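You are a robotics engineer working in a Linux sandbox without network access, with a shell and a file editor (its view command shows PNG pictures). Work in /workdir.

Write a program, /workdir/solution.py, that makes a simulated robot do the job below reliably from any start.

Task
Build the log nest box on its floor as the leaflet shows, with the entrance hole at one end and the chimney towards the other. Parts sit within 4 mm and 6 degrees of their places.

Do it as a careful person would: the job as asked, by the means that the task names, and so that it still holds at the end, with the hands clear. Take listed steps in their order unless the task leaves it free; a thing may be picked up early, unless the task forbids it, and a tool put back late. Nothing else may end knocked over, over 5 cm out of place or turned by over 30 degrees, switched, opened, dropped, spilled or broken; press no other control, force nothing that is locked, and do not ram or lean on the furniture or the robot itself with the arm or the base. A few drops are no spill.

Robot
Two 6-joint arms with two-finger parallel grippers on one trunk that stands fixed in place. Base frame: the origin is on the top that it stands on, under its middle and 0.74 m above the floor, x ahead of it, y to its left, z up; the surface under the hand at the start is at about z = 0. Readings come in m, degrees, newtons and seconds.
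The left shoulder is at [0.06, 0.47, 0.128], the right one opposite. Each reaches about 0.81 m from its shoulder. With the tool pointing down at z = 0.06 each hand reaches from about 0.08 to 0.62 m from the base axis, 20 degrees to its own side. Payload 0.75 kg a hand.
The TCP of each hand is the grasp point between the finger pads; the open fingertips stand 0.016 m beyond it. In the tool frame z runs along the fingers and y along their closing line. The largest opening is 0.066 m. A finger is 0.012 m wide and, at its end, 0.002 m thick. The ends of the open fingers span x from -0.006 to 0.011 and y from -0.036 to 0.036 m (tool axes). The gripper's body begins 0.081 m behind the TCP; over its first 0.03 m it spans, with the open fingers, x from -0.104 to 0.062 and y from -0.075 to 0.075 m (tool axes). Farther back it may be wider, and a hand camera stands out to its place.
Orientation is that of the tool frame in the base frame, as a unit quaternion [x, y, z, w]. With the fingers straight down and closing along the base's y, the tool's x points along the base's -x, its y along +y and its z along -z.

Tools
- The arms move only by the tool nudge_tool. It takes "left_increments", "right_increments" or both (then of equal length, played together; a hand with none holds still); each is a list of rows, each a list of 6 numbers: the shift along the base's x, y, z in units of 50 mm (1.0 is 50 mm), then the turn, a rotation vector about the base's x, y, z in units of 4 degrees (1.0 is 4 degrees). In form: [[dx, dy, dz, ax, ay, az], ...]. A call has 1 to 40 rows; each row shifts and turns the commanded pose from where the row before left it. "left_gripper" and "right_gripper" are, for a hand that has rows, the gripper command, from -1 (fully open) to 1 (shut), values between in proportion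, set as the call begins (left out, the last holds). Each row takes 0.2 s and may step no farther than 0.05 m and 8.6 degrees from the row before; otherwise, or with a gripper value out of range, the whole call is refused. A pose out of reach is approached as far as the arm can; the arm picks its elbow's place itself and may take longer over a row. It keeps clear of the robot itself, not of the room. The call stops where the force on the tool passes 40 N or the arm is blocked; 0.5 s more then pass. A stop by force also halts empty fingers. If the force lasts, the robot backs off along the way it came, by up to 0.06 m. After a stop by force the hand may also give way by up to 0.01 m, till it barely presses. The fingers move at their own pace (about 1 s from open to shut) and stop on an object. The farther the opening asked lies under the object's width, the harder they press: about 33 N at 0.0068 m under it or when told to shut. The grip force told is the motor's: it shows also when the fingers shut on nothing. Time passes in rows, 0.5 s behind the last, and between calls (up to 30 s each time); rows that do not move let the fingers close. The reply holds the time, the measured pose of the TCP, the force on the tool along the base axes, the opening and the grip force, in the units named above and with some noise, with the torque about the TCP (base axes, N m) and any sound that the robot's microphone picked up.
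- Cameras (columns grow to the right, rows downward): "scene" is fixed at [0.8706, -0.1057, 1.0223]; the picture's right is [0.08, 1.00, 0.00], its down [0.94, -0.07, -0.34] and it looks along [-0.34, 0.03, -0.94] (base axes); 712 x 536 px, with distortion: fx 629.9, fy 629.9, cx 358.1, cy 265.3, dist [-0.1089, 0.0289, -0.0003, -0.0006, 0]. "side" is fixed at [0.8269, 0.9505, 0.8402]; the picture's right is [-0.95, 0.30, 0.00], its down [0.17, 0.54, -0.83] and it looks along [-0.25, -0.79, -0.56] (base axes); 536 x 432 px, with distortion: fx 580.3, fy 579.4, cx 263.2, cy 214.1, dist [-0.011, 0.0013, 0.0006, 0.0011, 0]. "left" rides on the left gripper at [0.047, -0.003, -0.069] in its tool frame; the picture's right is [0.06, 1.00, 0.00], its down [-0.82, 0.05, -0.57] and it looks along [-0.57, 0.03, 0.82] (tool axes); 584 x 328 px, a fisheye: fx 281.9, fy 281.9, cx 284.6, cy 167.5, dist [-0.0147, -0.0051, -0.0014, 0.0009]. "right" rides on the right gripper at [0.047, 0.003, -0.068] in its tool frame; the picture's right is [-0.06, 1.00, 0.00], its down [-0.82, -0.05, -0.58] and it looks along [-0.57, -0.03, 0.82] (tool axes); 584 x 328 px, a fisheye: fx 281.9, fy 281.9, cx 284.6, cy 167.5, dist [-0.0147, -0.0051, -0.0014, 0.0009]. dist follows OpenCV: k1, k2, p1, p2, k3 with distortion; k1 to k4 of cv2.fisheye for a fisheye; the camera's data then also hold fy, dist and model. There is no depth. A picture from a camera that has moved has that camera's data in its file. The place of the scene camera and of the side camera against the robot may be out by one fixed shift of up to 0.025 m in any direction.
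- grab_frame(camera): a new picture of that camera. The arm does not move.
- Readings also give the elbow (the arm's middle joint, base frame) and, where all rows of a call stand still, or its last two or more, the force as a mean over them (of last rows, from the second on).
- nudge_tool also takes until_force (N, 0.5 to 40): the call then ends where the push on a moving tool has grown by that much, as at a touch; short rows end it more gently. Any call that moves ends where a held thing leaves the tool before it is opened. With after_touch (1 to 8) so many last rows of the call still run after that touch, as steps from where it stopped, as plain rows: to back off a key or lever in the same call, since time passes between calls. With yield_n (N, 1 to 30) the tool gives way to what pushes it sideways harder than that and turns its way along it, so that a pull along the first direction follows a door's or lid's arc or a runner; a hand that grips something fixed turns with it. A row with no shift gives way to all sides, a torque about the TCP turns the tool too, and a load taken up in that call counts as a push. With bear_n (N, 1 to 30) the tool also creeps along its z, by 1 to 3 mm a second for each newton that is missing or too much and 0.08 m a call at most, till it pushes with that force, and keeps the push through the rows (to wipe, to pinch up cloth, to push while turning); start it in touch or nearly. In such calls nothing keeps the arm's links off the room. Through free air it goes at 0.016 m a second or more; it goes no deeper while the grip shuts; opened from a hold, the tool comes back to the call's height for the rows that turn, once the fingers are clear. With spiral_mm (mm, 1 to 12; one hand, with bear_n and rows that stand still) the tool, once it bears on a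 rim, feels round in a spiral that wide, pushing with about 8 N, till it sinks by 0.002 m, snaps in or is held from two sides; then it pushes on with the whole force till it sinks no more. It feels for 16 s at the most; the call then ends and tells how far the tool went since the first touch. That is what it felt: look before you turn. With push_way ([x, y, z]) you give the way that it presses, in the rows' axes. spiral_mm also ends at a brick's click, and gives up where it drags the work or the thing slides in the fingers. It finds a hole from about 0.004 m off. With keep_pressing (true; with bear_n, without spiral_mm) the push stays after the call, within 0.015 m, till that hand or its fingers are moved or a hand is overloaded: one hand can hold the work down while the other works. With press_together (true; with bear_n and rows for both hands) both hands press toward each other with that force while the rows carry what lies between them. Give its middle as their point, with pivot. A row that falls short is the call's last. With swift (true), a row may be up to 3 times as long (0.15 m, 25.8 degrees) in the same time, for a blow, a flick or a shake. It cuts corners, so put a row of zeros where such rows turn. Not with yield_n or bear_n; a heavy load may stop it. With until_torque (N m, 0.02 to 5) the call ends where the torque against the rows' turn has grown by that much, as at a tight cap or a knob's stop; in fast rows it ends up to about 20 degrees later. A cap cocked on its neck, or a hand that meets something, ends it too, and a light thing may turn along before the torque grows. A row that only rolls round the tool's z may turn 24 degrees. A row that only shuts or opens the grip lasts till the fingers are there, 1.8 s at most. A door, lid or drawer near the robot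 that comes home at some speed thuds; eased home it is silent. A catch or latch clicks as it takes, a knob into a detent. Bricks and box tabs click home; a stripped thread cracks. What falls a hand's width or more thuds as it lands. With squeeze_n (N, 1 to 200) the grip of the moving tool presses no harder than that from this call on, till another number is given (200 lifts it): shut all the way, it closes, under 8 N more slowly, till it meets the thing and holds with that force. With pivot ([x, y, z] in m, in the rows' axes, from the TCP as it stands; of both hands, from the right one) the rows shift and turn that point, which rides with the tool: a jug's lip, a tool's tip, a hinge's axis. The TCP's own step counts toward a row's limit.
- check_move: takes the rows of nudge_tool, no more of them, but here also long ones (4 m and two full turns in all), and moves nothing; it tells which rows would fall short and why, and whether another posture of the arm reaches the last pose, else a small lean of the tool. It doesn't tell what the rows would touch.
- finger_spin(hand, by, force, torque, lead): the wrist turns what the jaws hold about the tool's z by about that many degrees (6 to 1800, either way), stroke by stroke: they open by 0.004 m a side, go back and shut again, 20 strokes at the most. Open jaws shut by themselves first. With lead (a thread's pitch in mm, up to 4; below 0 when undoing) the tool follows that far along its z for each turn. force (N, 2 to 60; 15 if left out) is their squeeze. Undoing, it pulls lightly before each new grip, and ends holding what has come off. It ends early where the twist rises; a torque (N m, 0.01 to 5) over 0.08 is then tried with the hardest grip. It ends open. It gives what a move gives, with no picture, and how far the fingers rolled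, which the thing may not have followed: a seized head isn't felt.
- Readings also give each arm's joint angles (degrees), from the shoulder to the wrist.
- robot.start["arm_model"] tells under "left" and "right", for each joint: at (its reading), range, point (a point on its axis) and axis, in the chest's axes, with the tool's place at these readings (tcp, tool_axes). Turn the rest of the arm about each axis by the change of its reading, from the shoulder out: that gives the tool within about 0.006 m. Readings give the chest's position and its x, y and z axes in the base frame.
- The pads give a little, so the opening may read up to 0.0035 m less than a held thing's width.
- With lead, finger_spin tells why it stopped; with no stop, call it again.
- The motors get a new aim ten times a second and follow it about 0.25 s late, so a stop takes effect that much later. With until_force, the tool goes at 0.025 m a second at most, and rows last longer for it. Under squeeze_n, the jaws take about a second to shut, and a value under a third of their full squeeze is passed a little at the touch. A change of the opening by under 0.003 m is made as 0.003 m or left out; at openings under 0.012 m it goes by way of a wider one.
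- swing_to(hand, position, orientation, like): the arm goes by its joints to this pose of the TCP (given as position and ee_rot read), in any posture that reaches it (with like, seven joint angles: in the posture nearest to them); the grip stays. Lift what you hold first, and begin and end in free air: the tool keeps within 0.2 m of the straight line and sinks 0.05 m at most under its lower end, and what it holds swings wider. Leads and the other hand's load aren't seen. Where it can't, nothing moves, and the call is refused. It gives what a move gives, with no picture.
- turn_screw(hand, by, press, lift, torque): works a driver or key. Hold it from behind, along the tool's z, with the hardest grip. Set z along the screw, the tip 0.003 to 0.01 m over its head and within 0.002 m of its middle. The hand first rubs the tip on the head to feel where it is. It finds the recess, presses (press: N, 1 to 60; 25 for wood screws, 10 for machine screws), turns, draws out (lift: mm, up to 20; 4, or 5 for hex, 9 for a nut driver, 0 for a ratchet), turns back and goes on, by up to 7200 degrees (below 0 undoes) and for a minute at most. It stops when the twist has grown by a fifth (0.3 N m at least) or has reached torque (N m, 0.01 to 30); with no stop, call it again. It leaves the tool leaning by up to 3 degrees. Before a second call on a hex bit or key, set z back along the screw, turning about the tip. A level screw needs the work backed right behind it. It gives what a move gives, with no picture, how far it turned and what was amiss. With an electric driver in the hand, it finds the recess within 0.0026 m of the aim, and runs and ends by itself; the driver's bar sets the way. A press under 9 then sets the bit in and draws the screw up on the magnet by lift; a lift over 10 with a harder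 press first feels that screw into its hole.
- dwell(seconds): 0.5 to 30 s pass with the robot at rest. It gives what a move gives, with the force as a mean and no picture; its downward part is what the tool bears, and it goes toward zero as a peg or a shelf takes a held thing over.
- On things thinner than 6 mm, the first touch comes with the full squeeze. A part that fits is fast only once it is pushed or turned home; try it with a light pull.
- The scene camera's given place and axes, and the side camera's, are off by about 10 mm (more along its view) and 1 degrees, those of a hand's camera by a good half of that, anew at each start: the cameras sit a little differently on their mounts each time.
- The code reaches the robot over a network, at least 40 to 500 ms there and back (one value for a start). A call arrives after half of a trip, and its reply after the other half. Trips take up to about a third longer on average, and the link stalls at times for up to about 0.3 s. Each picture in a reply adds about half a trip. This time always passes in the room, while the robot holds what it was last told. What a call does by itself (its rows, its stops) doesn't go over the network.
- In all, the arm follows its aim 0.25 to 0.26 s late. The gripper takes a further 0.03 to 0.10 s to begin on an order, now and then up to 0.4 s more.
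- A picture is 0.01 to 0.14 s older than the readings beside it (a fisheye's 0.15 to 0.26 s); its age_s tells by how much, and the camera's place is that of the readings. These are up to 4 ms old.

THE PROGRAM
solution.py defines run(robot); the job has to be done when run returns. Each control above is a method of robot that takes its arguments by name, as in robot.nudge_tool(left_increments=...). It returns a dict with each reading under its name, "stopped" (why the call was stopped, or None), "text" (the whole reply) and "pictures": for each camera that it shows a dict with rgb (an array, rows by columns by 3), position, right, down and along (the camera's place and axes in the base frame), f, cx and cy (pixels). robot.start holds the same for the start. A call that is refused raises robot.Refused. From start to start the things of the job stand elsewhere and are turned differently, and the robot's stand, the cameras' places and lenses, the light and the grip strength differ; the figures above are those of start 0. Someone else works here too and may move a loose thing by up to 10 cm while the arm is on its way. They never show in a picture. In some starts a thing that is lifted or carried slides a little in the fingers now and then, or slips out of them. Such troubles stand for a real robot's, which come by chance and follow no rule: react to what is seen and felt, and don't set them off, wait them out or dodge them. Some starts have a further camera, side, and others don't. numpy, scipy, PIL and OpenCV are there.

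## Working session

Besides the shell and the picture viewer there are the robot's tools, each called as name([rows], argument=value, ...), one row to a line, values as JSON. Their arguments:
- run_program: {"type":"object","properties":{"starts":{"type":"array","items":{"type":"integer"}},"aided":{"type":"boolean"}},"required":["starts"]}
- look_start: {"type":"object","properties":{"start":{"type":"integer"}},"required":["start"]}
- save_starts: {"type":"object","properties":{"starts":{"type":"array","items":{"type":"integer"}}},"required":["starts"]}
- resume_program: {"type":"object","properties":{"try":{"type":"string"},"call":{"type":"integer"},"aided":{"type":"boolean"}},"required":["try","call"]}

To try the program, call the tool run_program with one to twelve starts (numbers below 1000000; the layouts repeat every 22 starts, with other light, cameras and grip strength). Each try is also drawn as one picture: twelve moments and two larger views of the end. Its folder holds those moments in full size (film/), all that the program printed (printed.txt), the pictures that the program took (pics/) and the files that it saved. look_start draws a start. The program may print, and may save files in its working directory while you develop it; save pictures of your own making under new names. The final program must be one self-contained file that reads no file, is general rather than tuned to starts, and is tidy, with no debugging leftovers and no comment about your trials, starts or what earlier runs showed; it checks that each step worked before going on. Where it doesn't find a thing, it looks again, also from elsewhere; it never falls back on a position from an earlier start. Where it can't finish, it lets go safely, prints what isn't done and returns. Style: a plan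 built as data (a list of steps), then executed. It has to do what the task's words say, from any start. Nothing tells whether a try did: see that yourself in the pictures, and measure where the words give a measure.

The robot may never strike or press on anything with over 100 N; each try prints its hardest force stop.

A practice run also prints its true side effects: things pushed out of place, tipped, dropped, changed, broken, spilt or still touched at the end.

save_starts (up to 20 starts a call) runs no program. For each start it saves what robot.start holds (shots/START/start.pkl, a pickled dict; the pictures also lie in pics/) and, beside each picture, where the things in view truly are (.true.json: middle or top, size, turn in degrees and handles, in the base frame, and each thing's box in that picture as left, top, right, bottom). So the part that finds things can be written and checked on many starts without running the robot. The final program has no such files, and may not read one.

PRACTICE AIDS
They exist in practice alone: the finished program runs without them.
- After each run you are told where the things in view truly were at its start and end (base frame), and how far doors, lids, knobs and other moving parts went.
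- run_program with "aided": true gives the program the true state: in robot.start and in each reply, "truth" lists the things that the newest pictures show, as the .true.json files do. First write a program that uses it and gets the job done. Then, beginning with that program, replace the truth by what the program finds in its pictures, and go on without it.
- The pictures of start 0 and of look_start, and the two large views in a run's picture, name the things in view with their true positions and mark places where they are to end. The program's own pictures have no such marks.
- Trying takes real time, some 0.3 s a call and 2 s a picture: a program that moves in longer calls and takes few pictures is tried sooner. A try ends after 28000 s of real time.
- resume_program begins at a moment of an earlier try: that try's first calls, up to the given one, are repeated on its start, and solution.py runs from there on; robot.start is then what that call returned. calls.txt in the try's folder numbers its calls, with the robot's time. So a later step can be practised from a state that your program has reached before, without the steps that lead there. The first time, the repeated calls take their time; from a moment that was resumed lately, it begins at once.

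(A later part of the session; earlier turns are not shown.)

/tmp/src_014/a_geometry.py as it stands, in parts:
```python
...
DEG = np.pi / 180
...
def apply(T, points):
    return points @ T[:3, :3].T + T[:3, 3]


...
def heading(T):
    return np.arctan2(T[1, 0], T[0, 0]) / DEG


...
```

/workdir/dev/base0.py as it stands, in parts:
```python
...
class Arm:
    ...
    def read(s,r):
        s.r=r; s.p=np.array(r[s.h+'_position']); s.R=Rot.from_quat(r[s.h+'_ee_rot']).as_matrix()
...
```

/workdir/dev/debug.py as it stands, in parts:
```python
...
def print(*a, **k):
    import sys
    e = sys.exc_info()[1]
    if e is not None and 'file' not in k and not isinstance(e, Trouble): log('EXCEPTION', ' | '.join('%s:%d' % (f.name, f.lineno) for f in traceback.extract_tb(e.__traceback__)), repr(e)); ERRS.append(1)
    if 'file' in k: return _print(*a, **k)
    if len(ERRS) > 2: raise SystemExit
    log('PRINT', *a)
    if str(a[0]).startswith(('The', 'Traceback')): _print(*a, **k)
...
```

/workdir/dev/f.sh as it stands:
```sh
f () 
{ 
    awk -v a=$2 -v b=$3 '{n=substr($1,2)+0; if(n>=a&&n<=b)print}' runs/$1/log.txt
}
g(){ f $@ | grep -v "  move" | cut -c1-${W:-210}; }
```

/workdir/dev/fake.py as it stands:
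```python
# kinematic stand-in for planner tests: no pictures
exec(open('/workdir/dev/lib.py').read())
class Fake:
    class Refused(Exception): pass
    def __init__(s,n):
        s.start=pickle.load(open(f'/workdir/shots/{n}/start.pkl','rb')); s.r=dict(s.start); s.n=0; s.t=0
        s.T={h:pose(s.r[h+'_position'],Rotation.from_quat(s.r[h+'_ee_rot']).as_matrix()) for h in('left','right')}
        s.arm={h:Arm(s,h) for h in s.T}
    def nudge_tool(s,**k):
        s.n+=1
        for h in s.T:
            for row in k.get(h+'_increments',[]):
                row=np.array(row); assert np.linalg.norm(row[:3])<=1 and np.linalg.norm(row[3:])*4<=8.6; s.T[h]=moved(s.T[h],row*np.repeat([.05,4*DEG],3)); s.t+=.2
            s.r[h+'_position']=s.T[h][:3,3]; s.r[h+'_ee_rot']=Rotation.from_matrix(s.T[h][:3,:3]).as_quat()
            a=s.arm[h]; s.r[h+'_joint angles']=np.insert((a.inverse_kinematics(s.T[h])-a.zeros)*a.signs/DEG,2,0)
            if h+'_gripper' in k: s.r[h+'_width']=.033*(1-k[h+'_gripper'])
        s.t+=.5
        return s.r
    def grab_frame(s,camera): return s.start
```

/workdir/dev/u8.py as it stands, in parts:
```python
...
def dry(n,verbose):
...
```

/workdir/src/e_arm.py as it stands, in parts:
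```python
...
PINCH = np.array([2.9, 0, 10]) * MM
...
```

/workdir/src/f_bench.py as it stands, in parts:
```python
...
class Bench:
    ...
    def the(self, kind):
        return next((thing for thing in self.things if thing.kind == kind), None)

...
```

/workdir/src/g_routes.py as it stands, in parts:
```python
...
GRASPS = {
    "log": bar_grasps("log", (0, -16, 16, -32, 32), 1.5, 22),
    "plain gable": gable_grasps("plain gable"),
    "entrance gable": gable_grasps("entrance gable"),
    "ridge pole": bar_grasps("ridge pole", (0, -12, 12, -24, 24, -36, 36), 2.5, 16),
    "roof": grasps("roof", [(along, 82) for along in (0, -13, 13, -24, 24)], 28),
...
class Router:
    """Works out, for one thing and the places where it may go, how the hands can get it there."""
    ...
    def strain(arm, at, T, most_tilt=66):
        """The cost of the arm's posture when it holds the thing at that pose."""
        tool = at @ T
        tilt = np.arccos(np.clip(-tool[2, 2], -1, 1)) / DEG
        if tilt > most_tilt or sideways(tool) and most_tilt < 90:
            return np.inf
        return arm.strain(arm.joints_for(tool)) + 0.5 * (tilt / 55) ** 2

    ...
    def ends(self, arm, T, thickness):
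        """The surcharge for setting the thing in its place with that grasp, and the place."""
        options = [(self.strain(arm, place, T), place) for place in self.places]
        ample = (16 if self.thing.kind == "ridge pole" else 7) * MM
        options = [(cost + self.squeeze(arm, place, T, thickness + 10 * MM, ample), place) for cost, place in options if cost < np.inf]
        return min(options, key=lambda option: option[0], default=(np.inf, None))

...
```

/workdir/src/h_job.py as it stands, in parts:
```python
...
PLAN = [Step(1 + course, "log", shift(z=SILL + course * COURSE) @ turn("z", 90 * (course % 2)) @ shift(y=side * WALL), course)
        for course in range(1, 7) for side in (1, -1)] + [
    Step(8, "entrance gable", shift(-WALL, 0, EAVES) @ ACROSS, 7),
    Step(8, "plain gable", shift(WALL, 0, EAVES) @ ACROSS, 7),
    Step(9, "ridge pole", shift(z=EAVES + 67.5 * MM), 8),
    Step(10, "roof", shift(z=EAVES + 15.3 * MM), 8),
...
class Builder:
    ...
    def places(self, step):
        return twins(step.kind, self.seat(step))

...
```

```bash
cd /workdir; . dev/f.sh; for s in 6 14 15 16 500001; do echo == $s; awk '/STEP 10 roof/{p=1} /STEP 11/{p=0} p' runs/017_start$s/log.txt | grep -v "  move\|evidence\|glance\|misfit\|park\|PRINT" | sed 's/ d\[[^]]*\]//g; s/floor [0-9/]*//; s/ [0-9.]*s$//' | cut -c1-150 | head -42; done
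```

```text
== 6
[624 909s] === STEP 10 roof [  0.    0.  105.3]
[624 909s] > take left roof  
[626 918s] look  l 351/365 
[628 920s] look  l 293/302 
[631 925s]   opening l 0.0 -> 27.6
[633 927s] look  l 222/227 load 205/208 g[-0.3  0.7  0.6 -0.4 -0.1 -0.1] 
[635 936s] look  l 60/312 load 201/201 g[59.  -2.4 -3.4  1.7 42.8 -0.7]  POOR entrance gable 0/29 w0.13
[635 936s] > take right roof  
[635 936s] TROUBLE the right arm cannot reach that far
[635 936s] > recover
[636 938s]   opening r 36.0 -> 36.0
[641 952s] look  l 293/307 load 217/228 g[17.2  0.7 -9.8 -0.3 13.7  0.4] 
[642 952s] === STEP 10 roof [  0.    0.  105.3]
[642 952s] > put_down left
[644 964s] look  l 265/275 load 220/230 g[ 0.1  0.1  0.  -0.   0.   0.1] 
[647 970s] LOWER roof [ 9.5 -1.   0.8  9.5 -0.2  0.8] -> [-1.8 -0.1 -0.2 -1.8 -0.3  0.7]
[647 970s] > let_go left
[648 971s]   opening l 38.0 -> 37.5
[650 973s] look  l 308/323 
[650 973s] === END False cpu 2
[651 973s] === STEP 10 roof [  0.    0.  105.3]
[651 973s] > take right roof  
[654 991s] look  r 418/452 
[657 994s] look  r 368/389 
[661 1001s]   opening r 0.0 -> 27.6
[663 1003s] look  r 314/332 load 257/275 g[-0.5 -0.   0.  -0.1  0.2 -0.1] 
[663 1003s] > set_in right roof 
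[663 1003s] > watch right  
[670 1022s] look  +S r 316/343 load 390/436 g[ 0.   0.  -0.1  0.  -0.   0. ] l 290/336 
[674 1025s] look  +S r 320/349 load 369/436 g[ 0.2 -0.  -0.1  0.   0.1 -0. ] l 260/318 
[675 1029s] LOWER roof [-2.2 -3.7 25.  -2.3 -2.  20.4] -> [-1.4  0.1  2.  -1.4  0.   0.5]
[678 1029s] look  +S r 331/357 load 365/413 g[ 0.2 -0.  -0.   0.   0.2  0. ] l 218/268 
[678 1029s] > centre right roof 
[678 1029s] > let_go right
[679 1032s]   opening r 38.0 -> 37.5
[683 1034s] look  +S r 287/292 l 259/309 
[683 1034s] === END True cpu 11
== 14
[668 1155s] === STEP 10 roof [  0.    0.  105.3]
[668 1155s] > take left roof  
[670 1165s] look  l 334/357 
[672 1167s] look  l 327/353  POOR floor 2/25 w0.12
[675 1173s]   opening l 0.0 -> 27.5
[677 1175s] look  l 228/239 load 162/162 g[-0.5 -0.2  0.3  0.1 -0.3  0. ] 
[679 1184s] look  l 198/227 load 159/167 g[ 9.2 -0.5  2.6  0.5  6.5 -0.3]  POOR leaflet 0/20 w0.13
[679 1184s] > take right roof  
[679 1184s] TROUBLE the right arm cannot reach that far
[679 1184s] > recover
[680 1186s]   opening r 35.8 -> 35.7
[685 1200s] look  l 218/226 load 177/184 g[ 4.6  0.2  0.8 -0.2  3.8  0.1] 
[686 1200s] === STEP 10 roof [  0.    0.  105.3]
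[688 1204s] look  l 258/269 load 180/187 g[ 0.2 -0.  -0.   0.   0.   0. ] 
[688 1204s] > take right roof  
[691 1214s] look  r 235/251 l 224/258 load 337/356 g[ 0.3  0.2 -0.1 -0.1  0.3 -0.1] 
[694 1217s] look  r 286/304 l 243/254 load 364/383 g[ 0.  -0.   0.1  0.   0.   0. ]  MOVED leaflet [-3.9  5.2  0.   0.   0.  -1.3]
[696 1222s]   opening r 0.0 -> 27.5
[697 1223s]   opening l 48.0 -> 48.6
[700 1232s] look  r 378/394 load 274/286 g[ 0.2  0.7  0.9 -0.6  0.1 -0.1] 
[700 1232s] > set_in right roof 
[700 1232s] > watch right  
[706 1251s] look  +S r 362/385 load 329/355 g[-0.1 -0.  -0.2  0.  -0.1  0. ] l 308/379  MOVED leaflet [ 5.8  1.7  0.  -0.   0.   2.4]
[710 1256s] look  +S r 389/403 load 375/394 g[-0.  -0.   0.1  0.   0.  -0. ] l 314/377 
[714 1261s] look  +S r 380/398 load 336/360 g[-0.  -0.  -0.1  0.   0.   0. ] l 280/344 
[715 1267s] LOWER roof [-1.8 -5.  24.3 -1.9 -1.6 20.8] -> [0.1 0.2 0.5 0.1 0.2 0.1]
[718 1267s] look  +S r 389/418 load 364/393 g[ 0.  -0.   0.1  0.   0.  -0. ] l 303/356 
[718 1267s] > centre right roof 
[718 1267s] > let_go right
[719 1272s]   opening r 38.0 -> 38.4
[723 1274s] look  +S r 392/398 l 334/392 
[723 1274s] === END True cpu 17
== 15
[704 1172s] === STEP 10 roof [  0.    0.  105.3]
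[704 1172s] > take left roof  
[706 1182s] look  l 375/422 
[708 1184s] look  l 309/318  MOVED log [-0.3  3.  -0.2 -0.1 -0.  -0.1] MOVED log [-0.3  3.  -0.2 -0.1 -0.  -0.1] MOVED log [-0.3  3.  -0.2 -0.1 -0.  -
[710 1188s]   opening l 0.0 -> 27.6
[712 1190s] look  l 254/282 load 202/207 g[-0.3 -0.6 -0.   0.4 -0.2  0. ] 
[714 1199s] look  l 51/279 load 16/206 g[ 0.  0.  0.  0. -0. -0.]  POOR board 2/33 w0.14 POOR roof 16/206 w0.05
[714 1199s] TROUBLE the roof is no longer held as it was
[714 1199s] > recover
[715 1202s]   opening r 35.8 -> 35.9
[720 1217s] look  l 44/268 load 2/205 g[ 0.  0.  0.  0. -0. -0.]  POOR roof 2/205 w0.03
[720 1217s] > put_down left
[722 1223s] look  l 51/278 load 4/206 g[ 0.  0.  0.  0. -0. -0.]  POOR roof 4/206 w0.03
[727 1231s] LOWER roof [-2.2  3.5 15.7 -2.3  5.6 17.3] -> [-0.5  4.1 13.3 -0.5  4.9 17.2]
[727 1231s] > let_go left
[728 1232s]   opening l 38.0 -> 37.6
[730 1234s] look  l 3/314  POOR board 1/63 w0.08 POOR roof 0/218 w0.02 POOR leaflet 2/33 w0.14
[732 1234s] > peer 
[734 1244s] look  l 180/439  POOR roof 11/244 w0.05
[735 1244s] examine roof False [ 0.  0.  0. -0. -0. -0.] at [434.8 191.8  84. ] zz [ 0.4  0.1 10. ]
[735 1244s] > lose roof
[735 1244s] > hunt
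[738 1253s] > peer  
[740 1263s] look  r 262/276 
[740 1263s] > peer  
[742 1268s] look  r 107/107 
[742 1268s] > peer  
[744 1273s] look  l 151/182  POOR chimney 10/37 w0.30
[745 1273s] > peer  
[747 1280s] look  r 35/35 
[747 1280s] > peer  
[749 1285s] look  l 52/52 
[749 1285s] > peer  
[751 1290s] look  r 440/459  MOVED floor [-0.1 -3.8  0.  -0.   0.   0.4] MOVED log [ 0.1 -3.6 -0.1 -0.2  0.   0.4] MOVED log [ 0.4 -3.3  0.1 -0.2  0. 
[751 1290s] > peer 
[753 1296s] look  l 63/305  POOR board 36/82 w0.19 POOR chimney 0/20 w0.14 POOR roof 2/178 w0.04
[754 1296s] examine roof False [0. 0. 0. 0. 0. 0.] at [503.6 281.   60.4] zz [ 0.  0. 10.]
[754 1296s] > lose roof
[754 1296s] > peer  
[756 1305s] look  r 40/40 
[756 1305s] > peer  
[758 1309s] look  l 129/154 
== 16
[535 878s] === STEP 10 roof [  0.    0.  105.3]
[535 878s] > take left roof  
[537 887s] look  l 298/309 
[540 891s] look  l 285/288 
[543 897s]   opening l 0.0 -> 27.6
[545 899s] look  l 186/191 load 156/159 g[-0.2  0.   0.2 -0.1  0.   0.2] 
[547 904s] look  l 206/221 load 153/158 g[ 0.1  0.  -0.  -0.  -0.1 -0. ] 
[547 904s] > take right roof  
[550 911s] look  r 294/347 l 205/224 load 377/412 g[ 0.1  0.  -0.  -0.   0.  -0. ]  POOR leaflet 21/57 w0.15
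[553 915s] look  r 288/341 l 198/215 load 367/386 g[-0.1 -0.  -0.   0.  -0.   0. ]  POOR leaflet 19/61 w0.11
[557 924s]   opening r 0.0 -> 27.6
[558 925s]   opening l 48.0 -> 48.5
[561 934s] look  r 304/324 load 240/253 g[ 0.6  0.8  0.6 -0.7  0.3 -0. ] 
[561 934s] > set_in right roof 
[561 934s] > watch right  
[567 956s] look  +S r 310/324 load 336/367 g[-0.  -0.1 -0.   0.1  0.  -0. ] l 270/362 
[571 961s] look  +S r 298/319 load 324/373 g[-0.1 -0.  -0.   0.  -0.   0. ] l 256/348 
[573 970s] LOWER roof [-1.9 -2.6 19.9 -1.9 -0.4 17.5] -> [ 0.  -0.8  0.6  0.  -0.3  1.3]
[576 970s] look  +S r 272/288 load 315/356 g[ 0. -0. -0.  0.  0. -0.] l 248/335 
[576 970s] > centre right roof 
[576 970s] > let_go right
[577 975s]   opening r 38.0 -> 38.5
[581 977s] look  +S r 415/425 l 271/361 
[581 977s] === END True cpu 18
== 500001
[694 1129s] === STEP 10 roof [  0.    0.  105.3]
[694 1129s] > take left roof  
[696 1137s] look  l 357/373 
[698 1139s] look  l 319/320 
[700 1142s]   opening l 0.0 -> 27.4
[702 1144s] look  l 229/245 load 188/194 g[-0.1 -0.4  0.7  0.3 -0.1  0.1] 
[704 1153s] look  l 277/301 load 211/214 g[36.4 -0.2  4.4  0.2 25.7 -0.4] 
[704 1153s] > take right roof  
[704 1153s] TROUBLE the right arm cannot reach that far
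[704 1153s] > recover
[705 1155s]   opening r 35.8 -> 35.8
[710 1169s] look  l 272/294 load 215/219 g[25.9  0.2 -6.9 -0.2 19.  -0.1] 
[711 1169s] === STEP 10 roof [  0.    0.  105.3]
[711 1169s] > put_down left
[711 1169s] TROUBLE there is no room to put the roof down
[711 1169s] > recover
[712 1169s] look  l 275/295 load 216/220 g[ 0.1  0.  -0.  -0.   0.  -0. ] 
[713 1169s] === STEP 10 roof [  0.    0.  105.3]
[713 1169s] > put_down left
[713 1169s] TROUBLE there is no room to put the roof down
[713 1169s] > recover
[714 1169s] look  l 285/296 load 217/221 g[-0.  0.  0.  0. -0.  0.] 
[715 1169s] === STEP 10 roof [  0.    0.  105.3]
[715 1169s] > put_down left
[715 1169s] TROUBLE there is no room to put the roof down
[715 1169s] > recover
[716 1169s] look  l 286/295 load 217/221 g[ 0.  0. -0.  0. -0.  0.] 
[717 1169s] === STEP 10 roof [  0.    0.  105.3]
[717 1169s] > put_down left
[717 1169s] TROUBLE there is no room to put the roof down
[717 1169s] > recover
[718 1169s] look  l 285/294 load 217/221 g[-0.  0.  0. -0. -0. -0.] 
[719 1169s] === STEP 10 roof [  0.    0.  105.3]
[719 1169s] > put_down left
[719 1169s] TROUBLE there is no room to put the roof down
[719 1169s] > recover
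[720 1169s] look  l 285/294 load 217/221 g[ 0.  0. -0. -0.  0.  0.] 
[721 1169s] === STEP 10 roof [  0.    0.  105.3]
[721 1169s] > put_down left
[721 1169s] TROUBLE there is no room to put the roof down
[721 1169s] > recover
[722 1169s] look  l 287/297 load 217/221 g[-0. -0.  0.  0. -0.  0.] 
```

```bash
cd /workdir; sed -n 108,128p src/b_shapes.py; sed -n 148,170p src/b_shapes.py
```

```text
    gable = [(RED, block(-44, 44, -10.8, 10.8, 0, 5.5)), (RED, block(-9.2, 9.2, -10.8, 10.8, 5.5, 59.5))] + paired([
        (RED, prism([(9.2, 5.5), (83, 5.5), (83, 23.7), (9.2, 76.6)], 1, -10.8, 10.8)),
        (WHITE, block(68, 83, -10.8, 10.8, 0, 5.5))], 0)
    ring = [(WHITE, prism(circle(0, 33.4, 19.7), 1, -11.2, 11.2)), (ANY, prism(circle(0, 33.4, 13.5), 1, -11.3, 11.3))]
    finger = [(FINGER, np.array([(8.2, 0, 16), (-2.4, 0, 16), (18.3, 6, -52), (20.7, 32.7, -52), (-27, 6.8, -52), (-27, 24, -52)])),
              (HIDDEN, prism(circle(15, -51, 12.5), 1, 10, 28)), (HIDDEN, block(-24, 19, 8, 28, -80, -50))]
    return {kind: Shape(pieces) for kind, pieces in {
        "board": [(BOARD, block(-169, 169, -439, 439, 0, 12))],
        "leaflet": [(WHITE, prism([(-2, 3), (-167, 240), (-168, 239), (-3, 2.5)], 1, -215, 215)),
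                    (HIDDEN, prism([(-16, 0), (-167, 215), (-190, 0)], 1, -195, 195))],
        "floor": [(PLANK, block(-93.4, 93.4, -93.4, 93.4, 0, 17.6))] + sills,
        "log": log,
        "plain gable": gable,
        "entrance gable": gable + ring,
        "ridge pole": [(PINE, block(-69, 69, -7.6, 7.6, -7.6, 7.6))] + paired([(PINE, block(69, 77.3, -11.3, 11.3, -7.6, 7.6))], 0),
        "roof": [(WHITE, block(-90, 90, -14, 14, 69.8, 93.3)), (PINE, block(35.1, 45.3, -5.1, 5.1, 93.3, 112.1))] + paired([
            (SLATE, prism([(0, 66.8), (90.4, 0), (94.5, 5.5), (4.1, 72.3)], 0, -89.8, 89.8))], 1),
        "chimney": [(STONE, block(-12.7, 12.7, -12.7, 12.7, -18.3, 18.3)), (BLACK, block(-5.2, 5.2, -5.2, 5.2, -18.4, 18.4))],
        "finger": finger,
        "other finger": mirrored(finger, 1),
        "palm": [(HIDDEN, corners) for corners in (
    @property
    def shape(self):
        return SHAPES[self.kind]

    @property
    def middle(self):
        return apply(self.T, (self.shape.low + self.shape.high) / 2)


# The turns that leave a part looking the same.
HALF_TURNS = [np.eye(4), turn("z", 180)]
TWINS = {"roof": [np.eye(4)], "chimney": [turn("z", 90 * k) @ turn("x", flip) for k in range(4) for flip in (0, 180)]}


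def twins(kind, T):
    return [T @ twin for twin in TWINS.get(kind, HALF_TURNS)]


def nearest_twin(thing, T):
    """Of the poses in which a thing looks the same as it does now, the one nearest to T."""
    return min(twins(thing.kind, thing.T), key=lambda twin: distance(twin, T)[1])
```

```bash
cd /workdir; cat dev/ov.py; ls runs/017_start42/ov | sed -n '/068[0-9]/,/0702/p' | tr '\n' ' '; python3 dev/ov.py runs/017_start42 691 693 699 700
```

```text
import sys,glob,cv2,numpy as np
d=sys.argv[1]; ims=[]; z=[a for a in sys.argv[2:] if a.startswith('z')]
for n in [a for a in sys.argv[2:] if not a.startswith('z')]:
    f=sorted(glob.glob(f'{d}/ov/{int(n):04d}_*'))[-1]; im=cv2.imread(f)
    for k in range(0,im.shape[1],584):
        t=im[:,k:k+584].copy()
        if z: t=cv2.resize(t,None,fx=1.5,fy=1.5,interpolation=cv2.INTER_CUBIC)
        cv2.putText(t,n,(5,20),0,.7,(0,255,255),2); ims.append(t)
nc=2 if z else 3
while len(ims)%nc: ims.append(ims[0]*0)
cv2.imwrite('v/a.png',np.vstack([np.hstack(ims[i:i+nc]) for i in range(0,len(ims),nc)]))
0681_82.jpg 0683_g.jpg 0685_84.jpg 0687_85.jpg 0691_86.jpg 0693_87.jpg 0699_88.jpg 0700_g.jpg 0701_90.jpg 0702_g.jpg Traceback (most recent call last):
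  File "/workdir/dev/ov.py", line 11, in <module>
    cv2.imwrite('v/a.png',np.vstack([np.hstack(ims[i:i+nc]) for i in range(0,len(ims),nc)]))
                                     ~~~~~~~~~^^^^^^^^^^^^^
    return _nx.concatenate(arrs, 1, dtype=dtype, casting=casting)
           ~~~~~~~~~~~~~~~^^^^^^^^^^^^^^^^^^^^^^^^^^^^^^^^^^^^^^^
ValueError: all the input array dimensions except for the concatenation axis must match exactly, but along dimension 0, the array at index 0 has size 536 and the array at index 2 has size 328
```

```bash
cd /workdir; python3 - <<'E'
import cv2,numpy as np
d='runs/017_start42/ov/'
a=[cv2.imread(d+f) for f in('0691_86.jpg','0693_87.jpg','0699_88.jpg')]
g=cv2.imread(d+'0700_g.jpg'); g=cv2.resize(g,None,fx=984/536,fy=984/536)
cv2.imwrite('v/a.png',np.hstack([np.vstack(a),g]))
E
```

```text
(no output)
```

View /workdir/v/a.png

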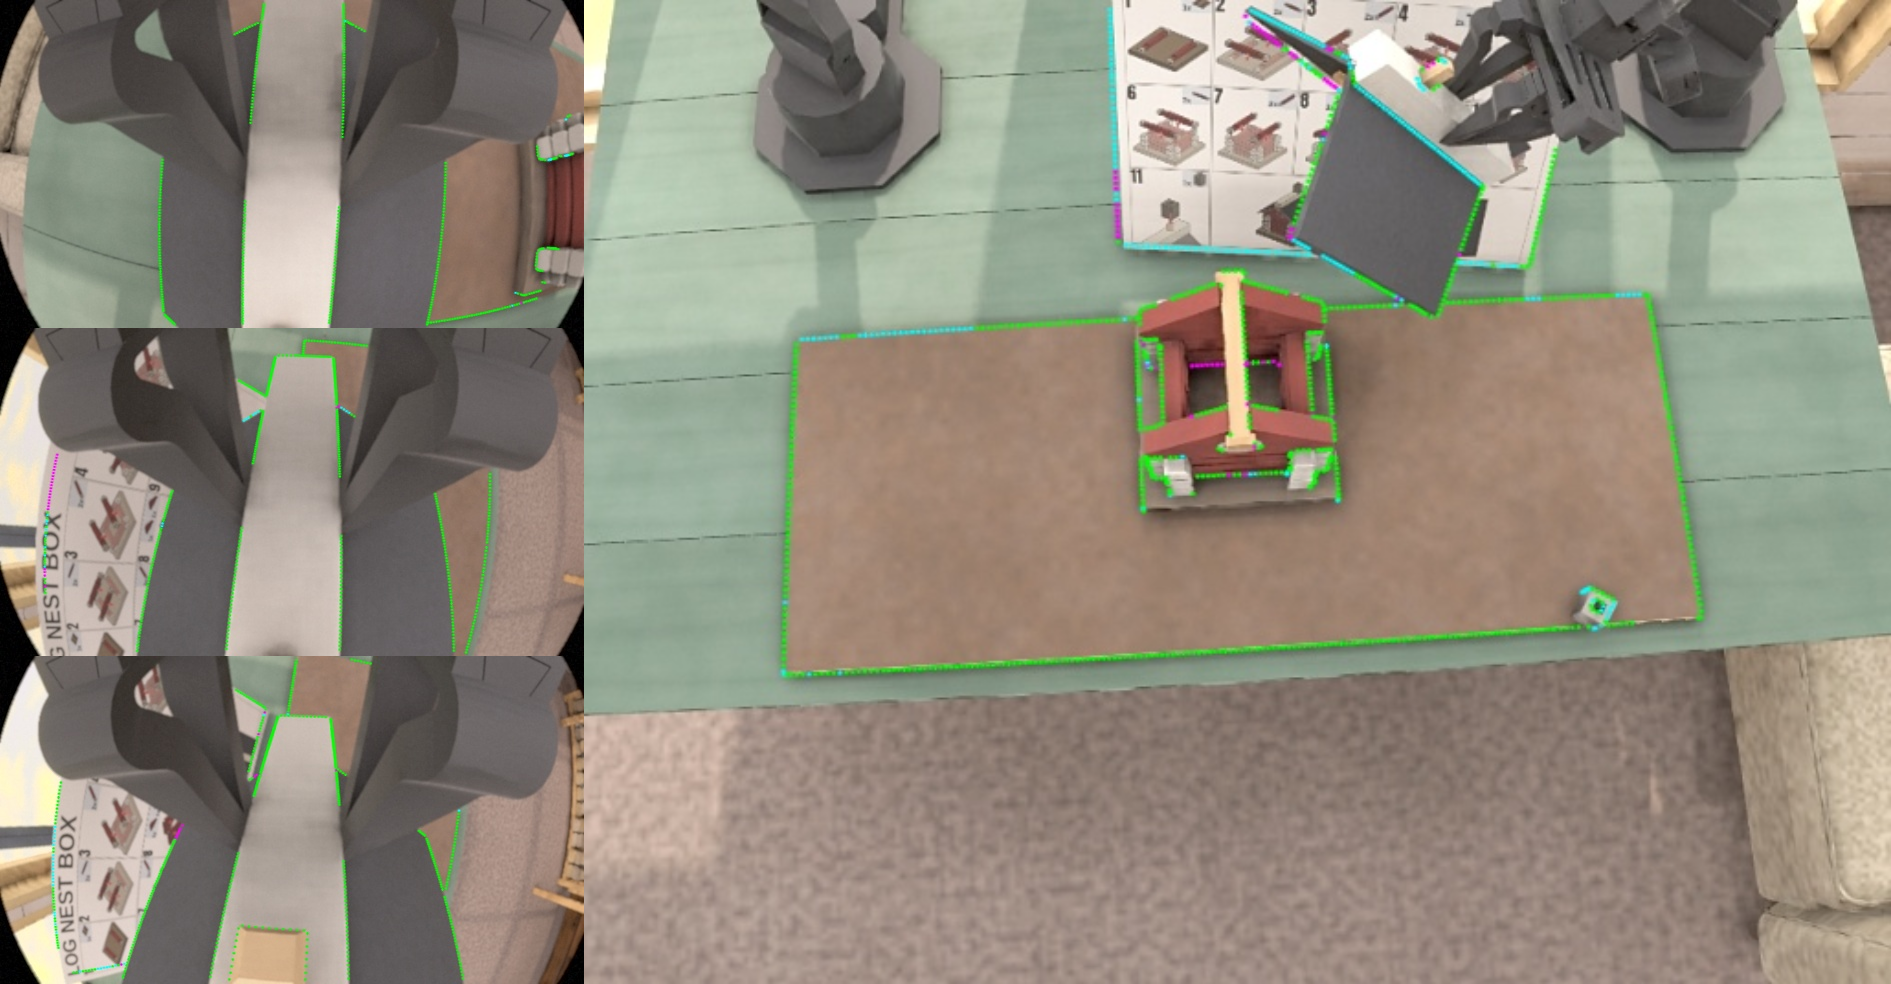

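```bash
cd /workdir; export OMP_NUM_THREADS=1; cat dev/u8.py; (FROM=10 ALONG=0 timeout 550 python3 dev/u8.py 0 1 2 3 4 5 6 7 8 9 10 > /tmp/u8a.txt 2>&1 &  FROM=10 ALONG=0 timeout 550 python3 dev/u8.py 11 12 13 14 15 16 17 18 19 20 21 > /tmp/u8b.txt 2>&1; wait); cat /tmp/u8a.txt /tmp/u8b.txt | cut -c1-250
```

```text
# dry run of the planner with perfect perception
exec(open('/workdir/dev/fake.py').read())
import traceback
class Good: poor=False; good=True; expected=100
def dry(n,verbose):
    r=Fake(n); B=Builder(r); b=B.bench
    for a in b.arms: a.sag_and_play=lambda q:(0,0); a.aim=a.inverse_kinematics(r.T[a.side]); a.learn_drag=lambda *k:None
    def survey():
        b.first_sight('scene')
        raw=json.load(open(f'shots/{n}/pics/000_scene.true.json'))['things']
        tr=truth_things(raw); f=[t for t in tr if t.kind=='floor'][0]; d=f.T[:3,3]-b.the('floor').T[:3,3]
        keep=[t for t in b.things if t.kind in('board','leaflet','roof','chimney') or n==20 and 'gable' in t.kind]
        if n==20: tr=[t for t in tr if 'gable' not in t.kind]
        for t in keep: t.T=shift(d[0],d[1])@t.T
        b.things=keep+tr; b.close_up=View(r.start['pictures']['left'])
        for k in b.missing: b.missing[k]=0
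        for arm in b.arms: arm.move(arm.raised(arm.q, 80 * MM), b.parked(arm), opening=FULL_WIDTH)
    b.survey=survey; b.glance=lambda:None; b.inspect=lambda:None
    class S(dict):
        def __missing__(s,k): return Good
    b.look=lambda *a:S()
    so=Arm.set_opening
    tk=B.take; out=[]; cnt=collections.Counter()
    def take(arm,thing,g,op):
        h=b.holder(thing); h and out.append('gap%.0f'%(1e3*clearance(gripper(inverse(h.grip),h.thickness),gripper(g.T,op))))
        arm.set_opening=lambda w,**k:so(arm,w or g.thickness-.002); p=apply(g.T,PINCH); z=g.T[:3,2]; cnt['hand' if b.holder(thing) else 'pick']+=1
        out.append('%s%s%s(%d,%d) o%d l%d c%d w%d'%('>' if b.holder(thing) else '',arm.side[0].upper(),thing.kind[:3],*thing.T[:2,3]*1e3,p[0]*1e3,round(np.arctan2(z[0],-z[2])/DEG),round(np.arcsin(z[1])/DEG),op*1e3)); tk(arm,thing,g,op)
    B.take=take
    B.lower=lambda arm,T,*a,**k:arm.move(arm.joints_for(T@inverse(arm.grip)))
    co=B.carry_out
    def carry(st):
        t1=time.time()
        try: co(st)
        except Trouble as e:
            cnt['trouble']+=1
            print(n,'TROUBLE',st.stage,e,out[-2:],[f.name for f in traceback.extract_tb(e.__traceback__)][1:])
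            if cnt['trouble']>1: raise KeyboardInterrupt
            raise
        if verbose: print(st.stage,st in B.done,out,'%.1fs'%(time.time()-t1),r.n,int(r.t)); out.clear()
    B.carry_out=carry
    t=time.time(); left='?'
    import os
    FROM=int(os.environ.get('FROM',0))
    if FROM:
        B.prepare()
        for st in PLAN:
            if st.stage<FROM:
                th=[x for x in b.loose() if x.kind==st.kind][0]; th.T=b.the('floor').T@st.place; th.doubt=SEATED
                b.built[th]=next(p for o,p in B.done.items() if o.stage==st.on); B.done[st]=th
    try: left=len(B.build())
    except KeyboardInterrupt: pass
    print(n,'left',left,dict(cnt),*(out if FROM else []),'cpu %.0f'%(time.time()-t),'sim',int(r.t),flush=True); return B
import os
if os.environ.get('ALONG'): GRASPS['roof']=grasps('roof',[(a,82) for a in eval(os.environ['ALONG'])],28)
for n in sys.argv[1:]: B=dry(int(n),len(sys.argv)==2)
Traceback (most recent call last):
  File "/workdir/dev/u8.py", line 54, in <module>
    if os.environ.get('ALONG'): GRASPS['roof']=grasps('roof',[(a,82) for a in eval(os.environ['ALONG'])],28)
                                                                              ~~~~^^^^^^^^^^^^^^^^^^^^^
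TypeError: 'int' object is not iterable
Traceback (most recent call last):
  File "/workdir/dev/u8.py", line 54, in <module>
    if os.environ.get('ALONG'): GRASPS['roof']=grasps('roof',[(a,82) for a in eval(os.environ['ALONG'])],28)
                                                                              ~~~~^^^^^^^^^^^^^^^^^^^^^
TypeError: 'int' object is not iterable
```

```bash
cd /workdir; export OMP_NUM_THREADS=1; (FROM=10 ALONG=0, timeout 550 python3 dev/u8.py 0 1 2 3 4 5 6 7 8 9 10 > /tmp/u8a.txt 2>&1 &  FROM=10 ALONG=0, timeout 550 python3 dev/u8.py 11 12 13 14 15 16 17 18 19 20 21 > /tmp/u8b.txt 2>&1; wait); cat /tmp/u8a.txt /tmp/u8b.txt | cut -c1-250
```

```text
0 left 2 {'pick': 12} Lroo(425,262) o0 l0 c0 w52 Lroo(476,490) o0 l0 c0 w52 Lroo(476,490) o0 l0 c0 w52 Lroo(476,490) o0 l0 c0 w52 Lroo(476,490) o0 l0 c0 w52 Lroo(476,490) o0 l0 c0 w52 Lroo(476,490) o0 l0 c0 w52 Lroo(476,490) o0 l0 c0 w52 Lroo(476,490
1 left 2 {'pick': 12} Lroo(427,260) o0 l0 c0 w52 Lroo(437,247) o0 l0 c0 w52 Lroo(437,247) o0 l0 c0 w52 Lroo(437,247) o0 l0 c0 w52 Lroo(437,247) o0 l0 c0 w52 Lroo(437,247) o0 l0 c0 w52 Lroo(437,247) o0 l0 c0 w52 Lroo(437,247) o0 l0 c0 w52 Lroo(437,247
2 left 0 {'pick': 2} Lroo(427,261) o0 l-50 c0 w52 Lchi(646,307) o0 l40 c0 w49 cpu 18 sim 69
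3 left 2 {'pick': 12} Lroo(427,260) o0 l0 c0 w52 Lroo(438,246) o0 l0 c0 w52 Lroo(438,246) o0 l0 c0 w52 Lroo(438,246) o0 l0 c0 w52 Lroo(438,246) o0 l0 c0 w52 Lroo(438,246) o0 l0 c0 w52 Lroo(438,246) o0 l0 c0 w52 Lroo(438,246) o0 l0 c0 w52 Lroo(438,246
4 left 2 {'pick': 12} Lroo(433,260) o0 l0 c0 w52 Lroo(445,243) o0 l0 c0 w52 Lroo(445,243) o0 l0 c0 w52 Lroo(445,243) o0 l0 c0 w52 Lroo(445,243) o0 l0 c0 w52 Lroo(445,243) o0 l0 c0 w52 Lroo(445,243) o0 l0 c0 w52 Lroo(445,243) o0 l0 c0 w52 Lroo(445,243
5 left 2 {'pick': 12} Lroo(427,260) o0 l0 c0 w52 Lroo(439,244) o0 l0 c0 w52 Lroo(439,244) o0 l0 c0 w52 Lroo(439,244) o0 l0 c0 w52 Lroo(439,244) o0 l0 c0 w52 Lroo(439,244) o0 l0 c0 w52 Lroo(439,244) o0 l0 c0 w52 Lroo(439,244) o0 l0 c0 w52 Lroo(439,244
6 left 2 {'pick': 12} Lroo(421,255) o0 l0 c0 w52 Lroo(510,484) o0 l0 c0 w52 Lroo(510,484) o0 l0 c0 w52 Lroo(510,484) o0 l0 c0 w52 Lroo(510,484) o0 l0 c0 w52 Lroo(510,484) o0 l0 c0 w52 Lroo(510,484) o0 l0 c0 w52 Lroo(510,484) o0 l0 c0 w52 Lroo(510,484
7 left 2 {'pick': 12} Lroo(434,262) o0 l0 c0 w52 Lroo(443,238) o0 l0 c0 w52 Lroo(443,238) o0 l0 c0 w52 Lroo(443,238) o0 l0 c0 w52 Lroo(443,238) o0 l0 c0 w52 Lroo(443,238) o0 l0 c0 w52 Lroo(443,238) o0 l0 c0 w52 Lroo(443,238) o0 l0 c0 w52 Lroo(443,238
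8 left 2 {'pick': 12} Lroo(431,261) o0 l0 c0 w52 Lroo(441,175) o0 l0 c0 w52 Lroo(441,175) o0 l0 c0 w52 Lroo(441,175) o0 l0 c0 w52 Lroo(441,175) o0 l0 c0 w52 Lroo(441,175) o0 l0 c0 w52 Lroo(441,175) o0 l0 c0 w52 Lroo(441,175) o0 l0 c0 w52 Lroo(441,175
9 left 2 {'pick': 12} Lroo(422,259) o0 l0 c0 w52 Lroo(435,244) o0 l0 c0 w52 Lroo(435,244) o0 l0 c0 w52 Lroo(435,244) o0 l0 c0 w52 Lroo(435,244) o0 l0 c0 w52 Lroo(435,244) o0 l0 c0 w52 Lroo(435,244) o0 l0 c0 w52 Lroo(435,244) o0 l0 c0 w52 Lroo(435,244
10 left 2 {'pick': 12} Lroo(427,259) o0 l0 c0 w52 Lroo(439,248) o0 l0 c0 w52 Lroo(439,248) o0 l0 c0 w52 Lroo(439,248) o0 l0 c0 w52 Lroo(439,248) o0 l0 c0 w52 Lroo(439,248) o0 l0 c0 w52 Lroo(439,248) o0 l0 c0 w52 Lroo(439,248) o0 l0 c0 w52 Lroo(439,24
11 left 0 {'pick': 2} Lroo(426,261) o0 l-40 c0 w52 Lchi(558,266) o0 l0 c40 w49 cpu 19 sim 69
12 left 2 {'pick': 12} Lroo(440,256) o0 l0 c0 w52 Lroo(444,246) o0 l0 c0 w52 Lroo(444,246) o0 l0 c0 w52 Lroo(444,246) o0 l0 c0 w52 Lroo(444,246) o0 l0 c0 w52 Lroo(444,246) o0 l0 c0 w52 Lroo(444,246) o0 l0 c0 w52 Lroo(444,246) o0 l0 c0 w52 Lroo(444,24
13 left 2 {'pick': 12} Lroo(427,261) o0 l0 c0 w52 Lroo(479,246) o0 l0 c0 w52 Lroo(479,246) o0 l0 c0 w52 Lroo(479,246) o0 l0 c0 w52 Lroo(479,246) o0 l0 c0 w52 Lroo(479,246) o0 l0 c0 w52 Lroo(479,246) o0 l0 c0 w52 Lroo(479,246) o0 l0 c0 w52 Lroo(479,24
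14 left 2 {'pick': 12} Lroo(422,259) o0 l0 c0 w52 Lroo(510,489) o0 l0 c0 w52 Lroo(510,489) o0 l0 c0 w52 Lroo(510,489) o0 l0 c0 w52 Lroo(510,489) o0 l0 c0 w52 Lroo(510,489) o0 l0 c0 w52 Lroo(510,489) o0 l0 c0 w52 Lroo(510,489) o0 l0 c0 w52 Lroo(510,48
15 left 2 {'pick': 12} Lroo(421,262) o0 l0 c0 w52 Lroo(435,176) o0 l0 c0 w52 Lroo(435,176) o0 l0 c0 w52 Lroo(435,176) o0 l0 c0 w52 Lroo(435,176) o0 l0 c0 w52 Lroo(435,176) o0 l0 c0 w52 Lroo(435,176) o0 l0 c0 w52 Lroo(435,176) o0 l0 c0 w52 Lroo(435,17
16 left 2 {'pick': 12} Lroo(419,213) o0 l0 c0 w52 Lroo(431,198) o0 l0 c0 w52 Lroo(431,198) o0 l0 c0 w52 Lroo(431,198) o0 l0 c0 w52 Lroo(431,198) o0 l0 c0 w52 Lroo(431,198) o0 l0 c0 w52 Lroo(431,198) o0 l0 c0 w52 Lroo(431,198) o0 l0 c0 w52 Lroo(431,19
17 left 2 {'pick': 12} Lroo(421,262) o0 l0 c0 w52 Lroo(432,246) o0 l0 c0 w52 Lroo(432,246) o0 l0 c0 w52 Lroo(432,246) o0 l0 c0 w52 Lroo(432,246) o0 l0 c0 w52 Lroo(432,246) o0 l0 c0 w52 Lroo(432,246) o0 l0 c0 w52 Lroo(432,246) o0 l0 c0 w52 Lroo(432,24
18 left 2 {'pick': 12} Lroo(432,260) o0 l0 c0 w52 Lroo(485,489) o0 l0 c0 w52 Lroo(485,489) o0 l0 c0 w52 Lroo(485,489) o0 l0 c0 w52 Lroo(485,489) o0 l0 c0 w52 Lroo(485,489) o0 l0 c0 w52 Lroo(485,489) o0 l0 c0 w52 Lroo(485,489) o0 l0 c0 w52 Lroo(485,48
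19 left 2 {'pick': 12} Lroo(426,261) o0 l0 c0 w52 Lroo(438,246) o0 l0 c0 w52 Lroo(438,246) o0 l0 c0 w52 Lroo(438,246) o0 l0 c0 w52 Lroo(438,246) o0 l0 c0 w52 Lroo(438,246) o0 l0 c0 w52 Lroo(438,246) o0 l0 c0 w52 Lroo(438,246) o0 l0 c0 w52 Lroo(438,24
20 left 2 {'pick': 12} Lroo(431,261) o0 l0 c0 w52 Lroo(442,246) o0 l0 c0 w52 Lroo(442,246) o0 l0 c0 w52 Lroo(442,246) o0 l0 c0 w52 Lroo(442,246) o0 l0 c0 w52 Lroo(442,246) o0 l0 c0 w52 Lroo(442,246) o0 l0 c0 w52 Lroo(442,246) o0 l0 c0 w52 Lroo(442,24
21 left 2 {'pick': 12} Lroo(429,262) o0 l0 c0 w52 Lroo(481,245) o0 l0 c0 w52 Lroo(481,245) o0 l0 c0 w52 Lroo(481,245) o0 l0 c0 w52 Lroo(481,245) o0 l0 c0 w52 Lroo(481,245) o0 l0 c0 w52 Lroo(481,245) o0 l0 c0 w52 Lroo(481,245) o0 l0 c0 w52 Lroo(481,24
```

```bash
cd /workdir; export OMP_NUM_THREADS=1; sed 's/^for n in sys.argv.*//' dev/u8.py > /tmp/u8lib.py; cat > /tmp/t2.py <<'E'
import os; os.environ['FROM']='10'
exec(open('/tmp/u8lib.py').read())
Builder.build=lambda s:[]
for n in (0,1,6,8,15,16):
    B=dry(n,False); b=B.bench; step=PLAN[-2]
    print({k:(np.round(b.the(k).T[:2,3]*1e3),round(heading(b.the(k).T))) for k in('board','floor','roof','leaflet','chimney')})
    pl=B.places(step); r=Router(b,b.the('roof'),pl)
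    for a in b.arms:
        o=[]
        for g in GRASPS['roof']:
            p=apply(g.T,PINCH); z=g.T[:3,2]
            if abs(p[0])<.002:
                o.append('%s%d:%.1f/%.1f'%('ab'[int(g.T[1,1]>0)],round(np.arctan2(z[0],-z[2])/DEG),r.strain(a,b.the('roof').T,g.T)+g.cost,r.ends(a,g.T,g.thickness)[0]))
        print(a.side,*o)
E
python3 /tmp/t2.py
```

```text
0 left 0 {} cpu 11 sim 10
{'board': (array([500., -69.]), -180), 'floor': (array([440., -70.]), 180), 'roof': (array([426., 262.]), 0), 'leaflet': (array([ 278., -119.]), 2), 'chimney': (array([552., 267.]), 120)}
left b-60:inf/inf b-50:inf/inf b-40:0.9/inf b-30:0.2/inf b-20:0.1/inf b-10:0.0/inf b0:0.0/inf b10:0.0/inf b20:0.1/inf b30:0.2/inf b40:1.8/inf a60:0.8/inf a50:0.6/inf a40:0.5/inf a30:0.4/inf a20:0.4/inf a10:0.3/inf a0:0.3/inf a-10:0.4/inf a-20:1.1/inf a-30:0.8/inf a-40:2.7/inf
right b-60:inf/8.2 b-50:inf/0.6 b-40:inf/0.5 b-30:inf/0.4 b-20:inf/1.8 b-10:inf/4.8 b0:inf/inf b10:inf/inf b20:inf/inf b30:inf/inf b40:inf/inf a60:inf/inf a50:inf/inf a40:inf/inf a30:inf/inf a20:inf/inf a10:inf/inf a0:inf/inf a-10:inf/8.8 a-20:inf/1.1 a-30:inf/0.2 a-40:inf/0.6
1 left 0 {} cpu 11 sim 7
{'board': (array([500., -67.]), -180), 'floor': (array([440., -70.]), 180), 'roof': (array([427., 261.]), -180), 'leaflet': (array([280., -75.]), 7), 'chimney': (array([593., 162.]), 5)}
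left b-60:0.8/inf b-50:0.6/inf b-40:0.5/inf b-30:0.4/inf b-20:0.3/inf b-10:0.3/inf b0:0.3/inf b10:0.4/inf b20:0.5/inf b30:0.6/inf b40:3.0/inf a60:inf/inf a50:inf/inf a40:1.3/inf a30:0.2/inf a20:0.1/inf a10:0.0/inf a0:0.0/inf a-10:0.0/inf a-20:0.7/inf a-30:0.5/inf a-40:1.8/inf
right b-60:inf/8.2 b-50:inf/0.6 b-40:inf/0.5 b-30:inf/0.4 b-20:inf/0.3 b-10:inf/1.4 b0:inf/inf b10:inf/inf b20:inf/inf b30:inf/inf b40:inf/inf a60:inf/inf a50:inf/inf a40:inf/inf a30:inf/inf a20:inf/inf a10:inf/inf a0:inf/inf a-10:inf/4.5 a-20:inf/0.1 a-30:inf/0.2 a-40:inf/0.6
6 left 0 {} cpu 11 sim 10
{'board': (array([495., -76.]), -179), 'floor': (array([435., -77.]), -179), 'roof': (array([421., 255.]), -179), 'leaflet': (array([267., -55.]), 0), 'chimney': (array([552., 311.]), 178)}
left b-60:0.8/inf b-50:0.6/inf b-40:0.4/inf b-30:0.4/inf b-20:0.3/inf b-10:0.3/inf b0:0.3/inf b10:0.4/inf b20:0.5/inf b30:0.6/inf b40:2.8/inf a60:inf/inf a50:inf/inf a40:1.1/inf a30:0.2/inf a20:0.1/inf a10:0.0/inf a0:0.0/inf a-10:0.0/inf a-20:0.7/inf a-30:0.5/inf a-40:1.8/inf
right b-60:inf/8.2 b-50:inf/0.6 b-40:inf/0.5 b-30:inf/0.4 b-20:inf/0.3 b-10:inf/0.5 b0:inf/inf b10:inf/inf b20:inf/inf b30:inf/inf b40:inf/inf a60:inf/inf a50:inf/inf a40:inf/inf a30:inf/inf a20:inf/inf a10:inf/inf a0:inf/inf a-10:inf/0.5 a-20:inf/0.1 a-30:inf/0.2 a-40:inf/0.6
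8 left 0 {} cpu 12 sim 10
{'board': (array([500., -70.]), 180), 'floor': (array([440., -70.]), 180), 'roof': (array([432., 261.]), 179), 'leaflet': (array([ 279., -114.]), 2), 'chimney': (array([561., 335.]), -147)}
left b-60:0.8/inf b-50:0.6/inf b-40:0.5/inf b-30:0.4/inf b-20:0.4/inf b-10:0.3/inf b0:0.4/inf b10:0.4/inf b20:0.5/inf b30:0.6/inf b40:3.5/inf a60:inf/inf a50:inf/inf a40:1.8/inf a30:0.2/inf a20:0.1/inf a10:0.0/inf a0:0.0/inf a-10:0.0/inf a-20:0.7/inf a-30:0.5/inf a-40:1.8/inf
right b-60:inf/8.2 b-50:inf/0.6 b-40:inf/0.5 b-30:inf/0.4 b-20:inf/1.2 b-10:inf/3.4 b0:inf/inf b10:inf/inf b20:inf/inf b30:inf/inf b40:inf/inf a60:inf/inf a50:inf/inf a40:inf/inf a30:inf/inf a20:inf/inf a10:inf/inf a0:inf/inf a-10:inf/9.0 a-20:inf/0.7 a-30:inf/0.2 a-40:inf/0.6
15 left 0 {} cpu 12 sim 8
{'board': (array([501., -67.]), -179), 'floor': (array([440., -70.]), 180), 'roof': (array([422., 262.]), 1), 'leaflet': (array([288.,  29.]), 5), 'chimney': (array([584., 339.]), -162)}
left b-60:inf/inf b-50:inf/inf b-40:0.7/inf b-30:0.2/inf b-20:0.1/inf b-10:0.0/inf b0:0.0/inf b10:0.0/inf b20:0.1/inf b30:0.2/inf b40:1.9/inf a60:0.8/inf a50:0.6/inf a40:0.5/inf a30:0.4/inf a20:0.3/inf a10:0.3/inf a0:0.3/inf a-10:0.4/inf a-20:1.0/inf a-30:0.8/inf a-40:2.5/inf
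right b-60:inf/8.2 b-50:inf/0.6 b-40:inf/0.5 b-30:inf/0.4 b-20:inf/0.3 b-10:inf/1.4 b0:inf/inf b10:inf/inf b20:inf/inf b30:inf/inf b40:inf/inf a60:inf/inf a50:inf/inf a40:inf/inf a30:inf/inf a20:inf/inf a10:inf/inf a0:inf/inf a-10:inf/4.5 a-20:inf/0.1 a-30:inf/0.2 a-40:inf/0.6
16 left 0 {} cpu 12 sim 7
{'board': (array([ 492., -117.]), -180), 'floor': (array([ 432., -118.]), 180), 'roof': (array([419., 214.]), 180), 'leaflet': (array([273., -29.]), 1), 'chimney': (array([651., 270.]), 89)}
left b-60:0.8/inf b-50:0.6/inf b-40:0.4/inf b-30:0.4/inf b-20:0.3/inf b-10:0.3/inf b0:0.3/inf b10:0.4/inf b20:0.4/inf b30:0.6/inf b40:3.4/inf a60:inf/inf a50:inf/inf a40:1.9/inf a30:0.2/inf a20:0.1/inf a10:0.0/inf a0:0.0/inf a-10:0.0/inf a-20:0.7/inf a-30:0.5/inf a-40:1.8/inf
right b-60:inf/8.2 b-50:inf/0.6 b-40:inf/0.5 b-30:inf/0.4 b-20:inf/0.3 b-10:inf/0.3 b0:inf/0.4 b10:inf/inf b20:inf/inf b30:inf/inf b40:inf/inf a60:inf/inf a50:inf/inf a40:inf/inf a30:inf/inf a20:inf/inf a10:inf/inf a0:inf/0.2 a-10:inf/0.0 a-20:inf/0.1 a-30:inf/0.2 a-40:inf/0.6
```

```bash
cd /workdir; ls runs/017_start6/ov | grep "^065" ; cp runs/017_start6/ov/0651_g.jpg /tmp/x.jpg; python3 -c "
import cv2; cv2.imwrite('/workdir/v/a.png',cv2.imread('/tmp/x.jpg'))"
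```

```text
0650_80.jpg
0651_g.jpg
0654_82.jpg
0657_83.jpg
```

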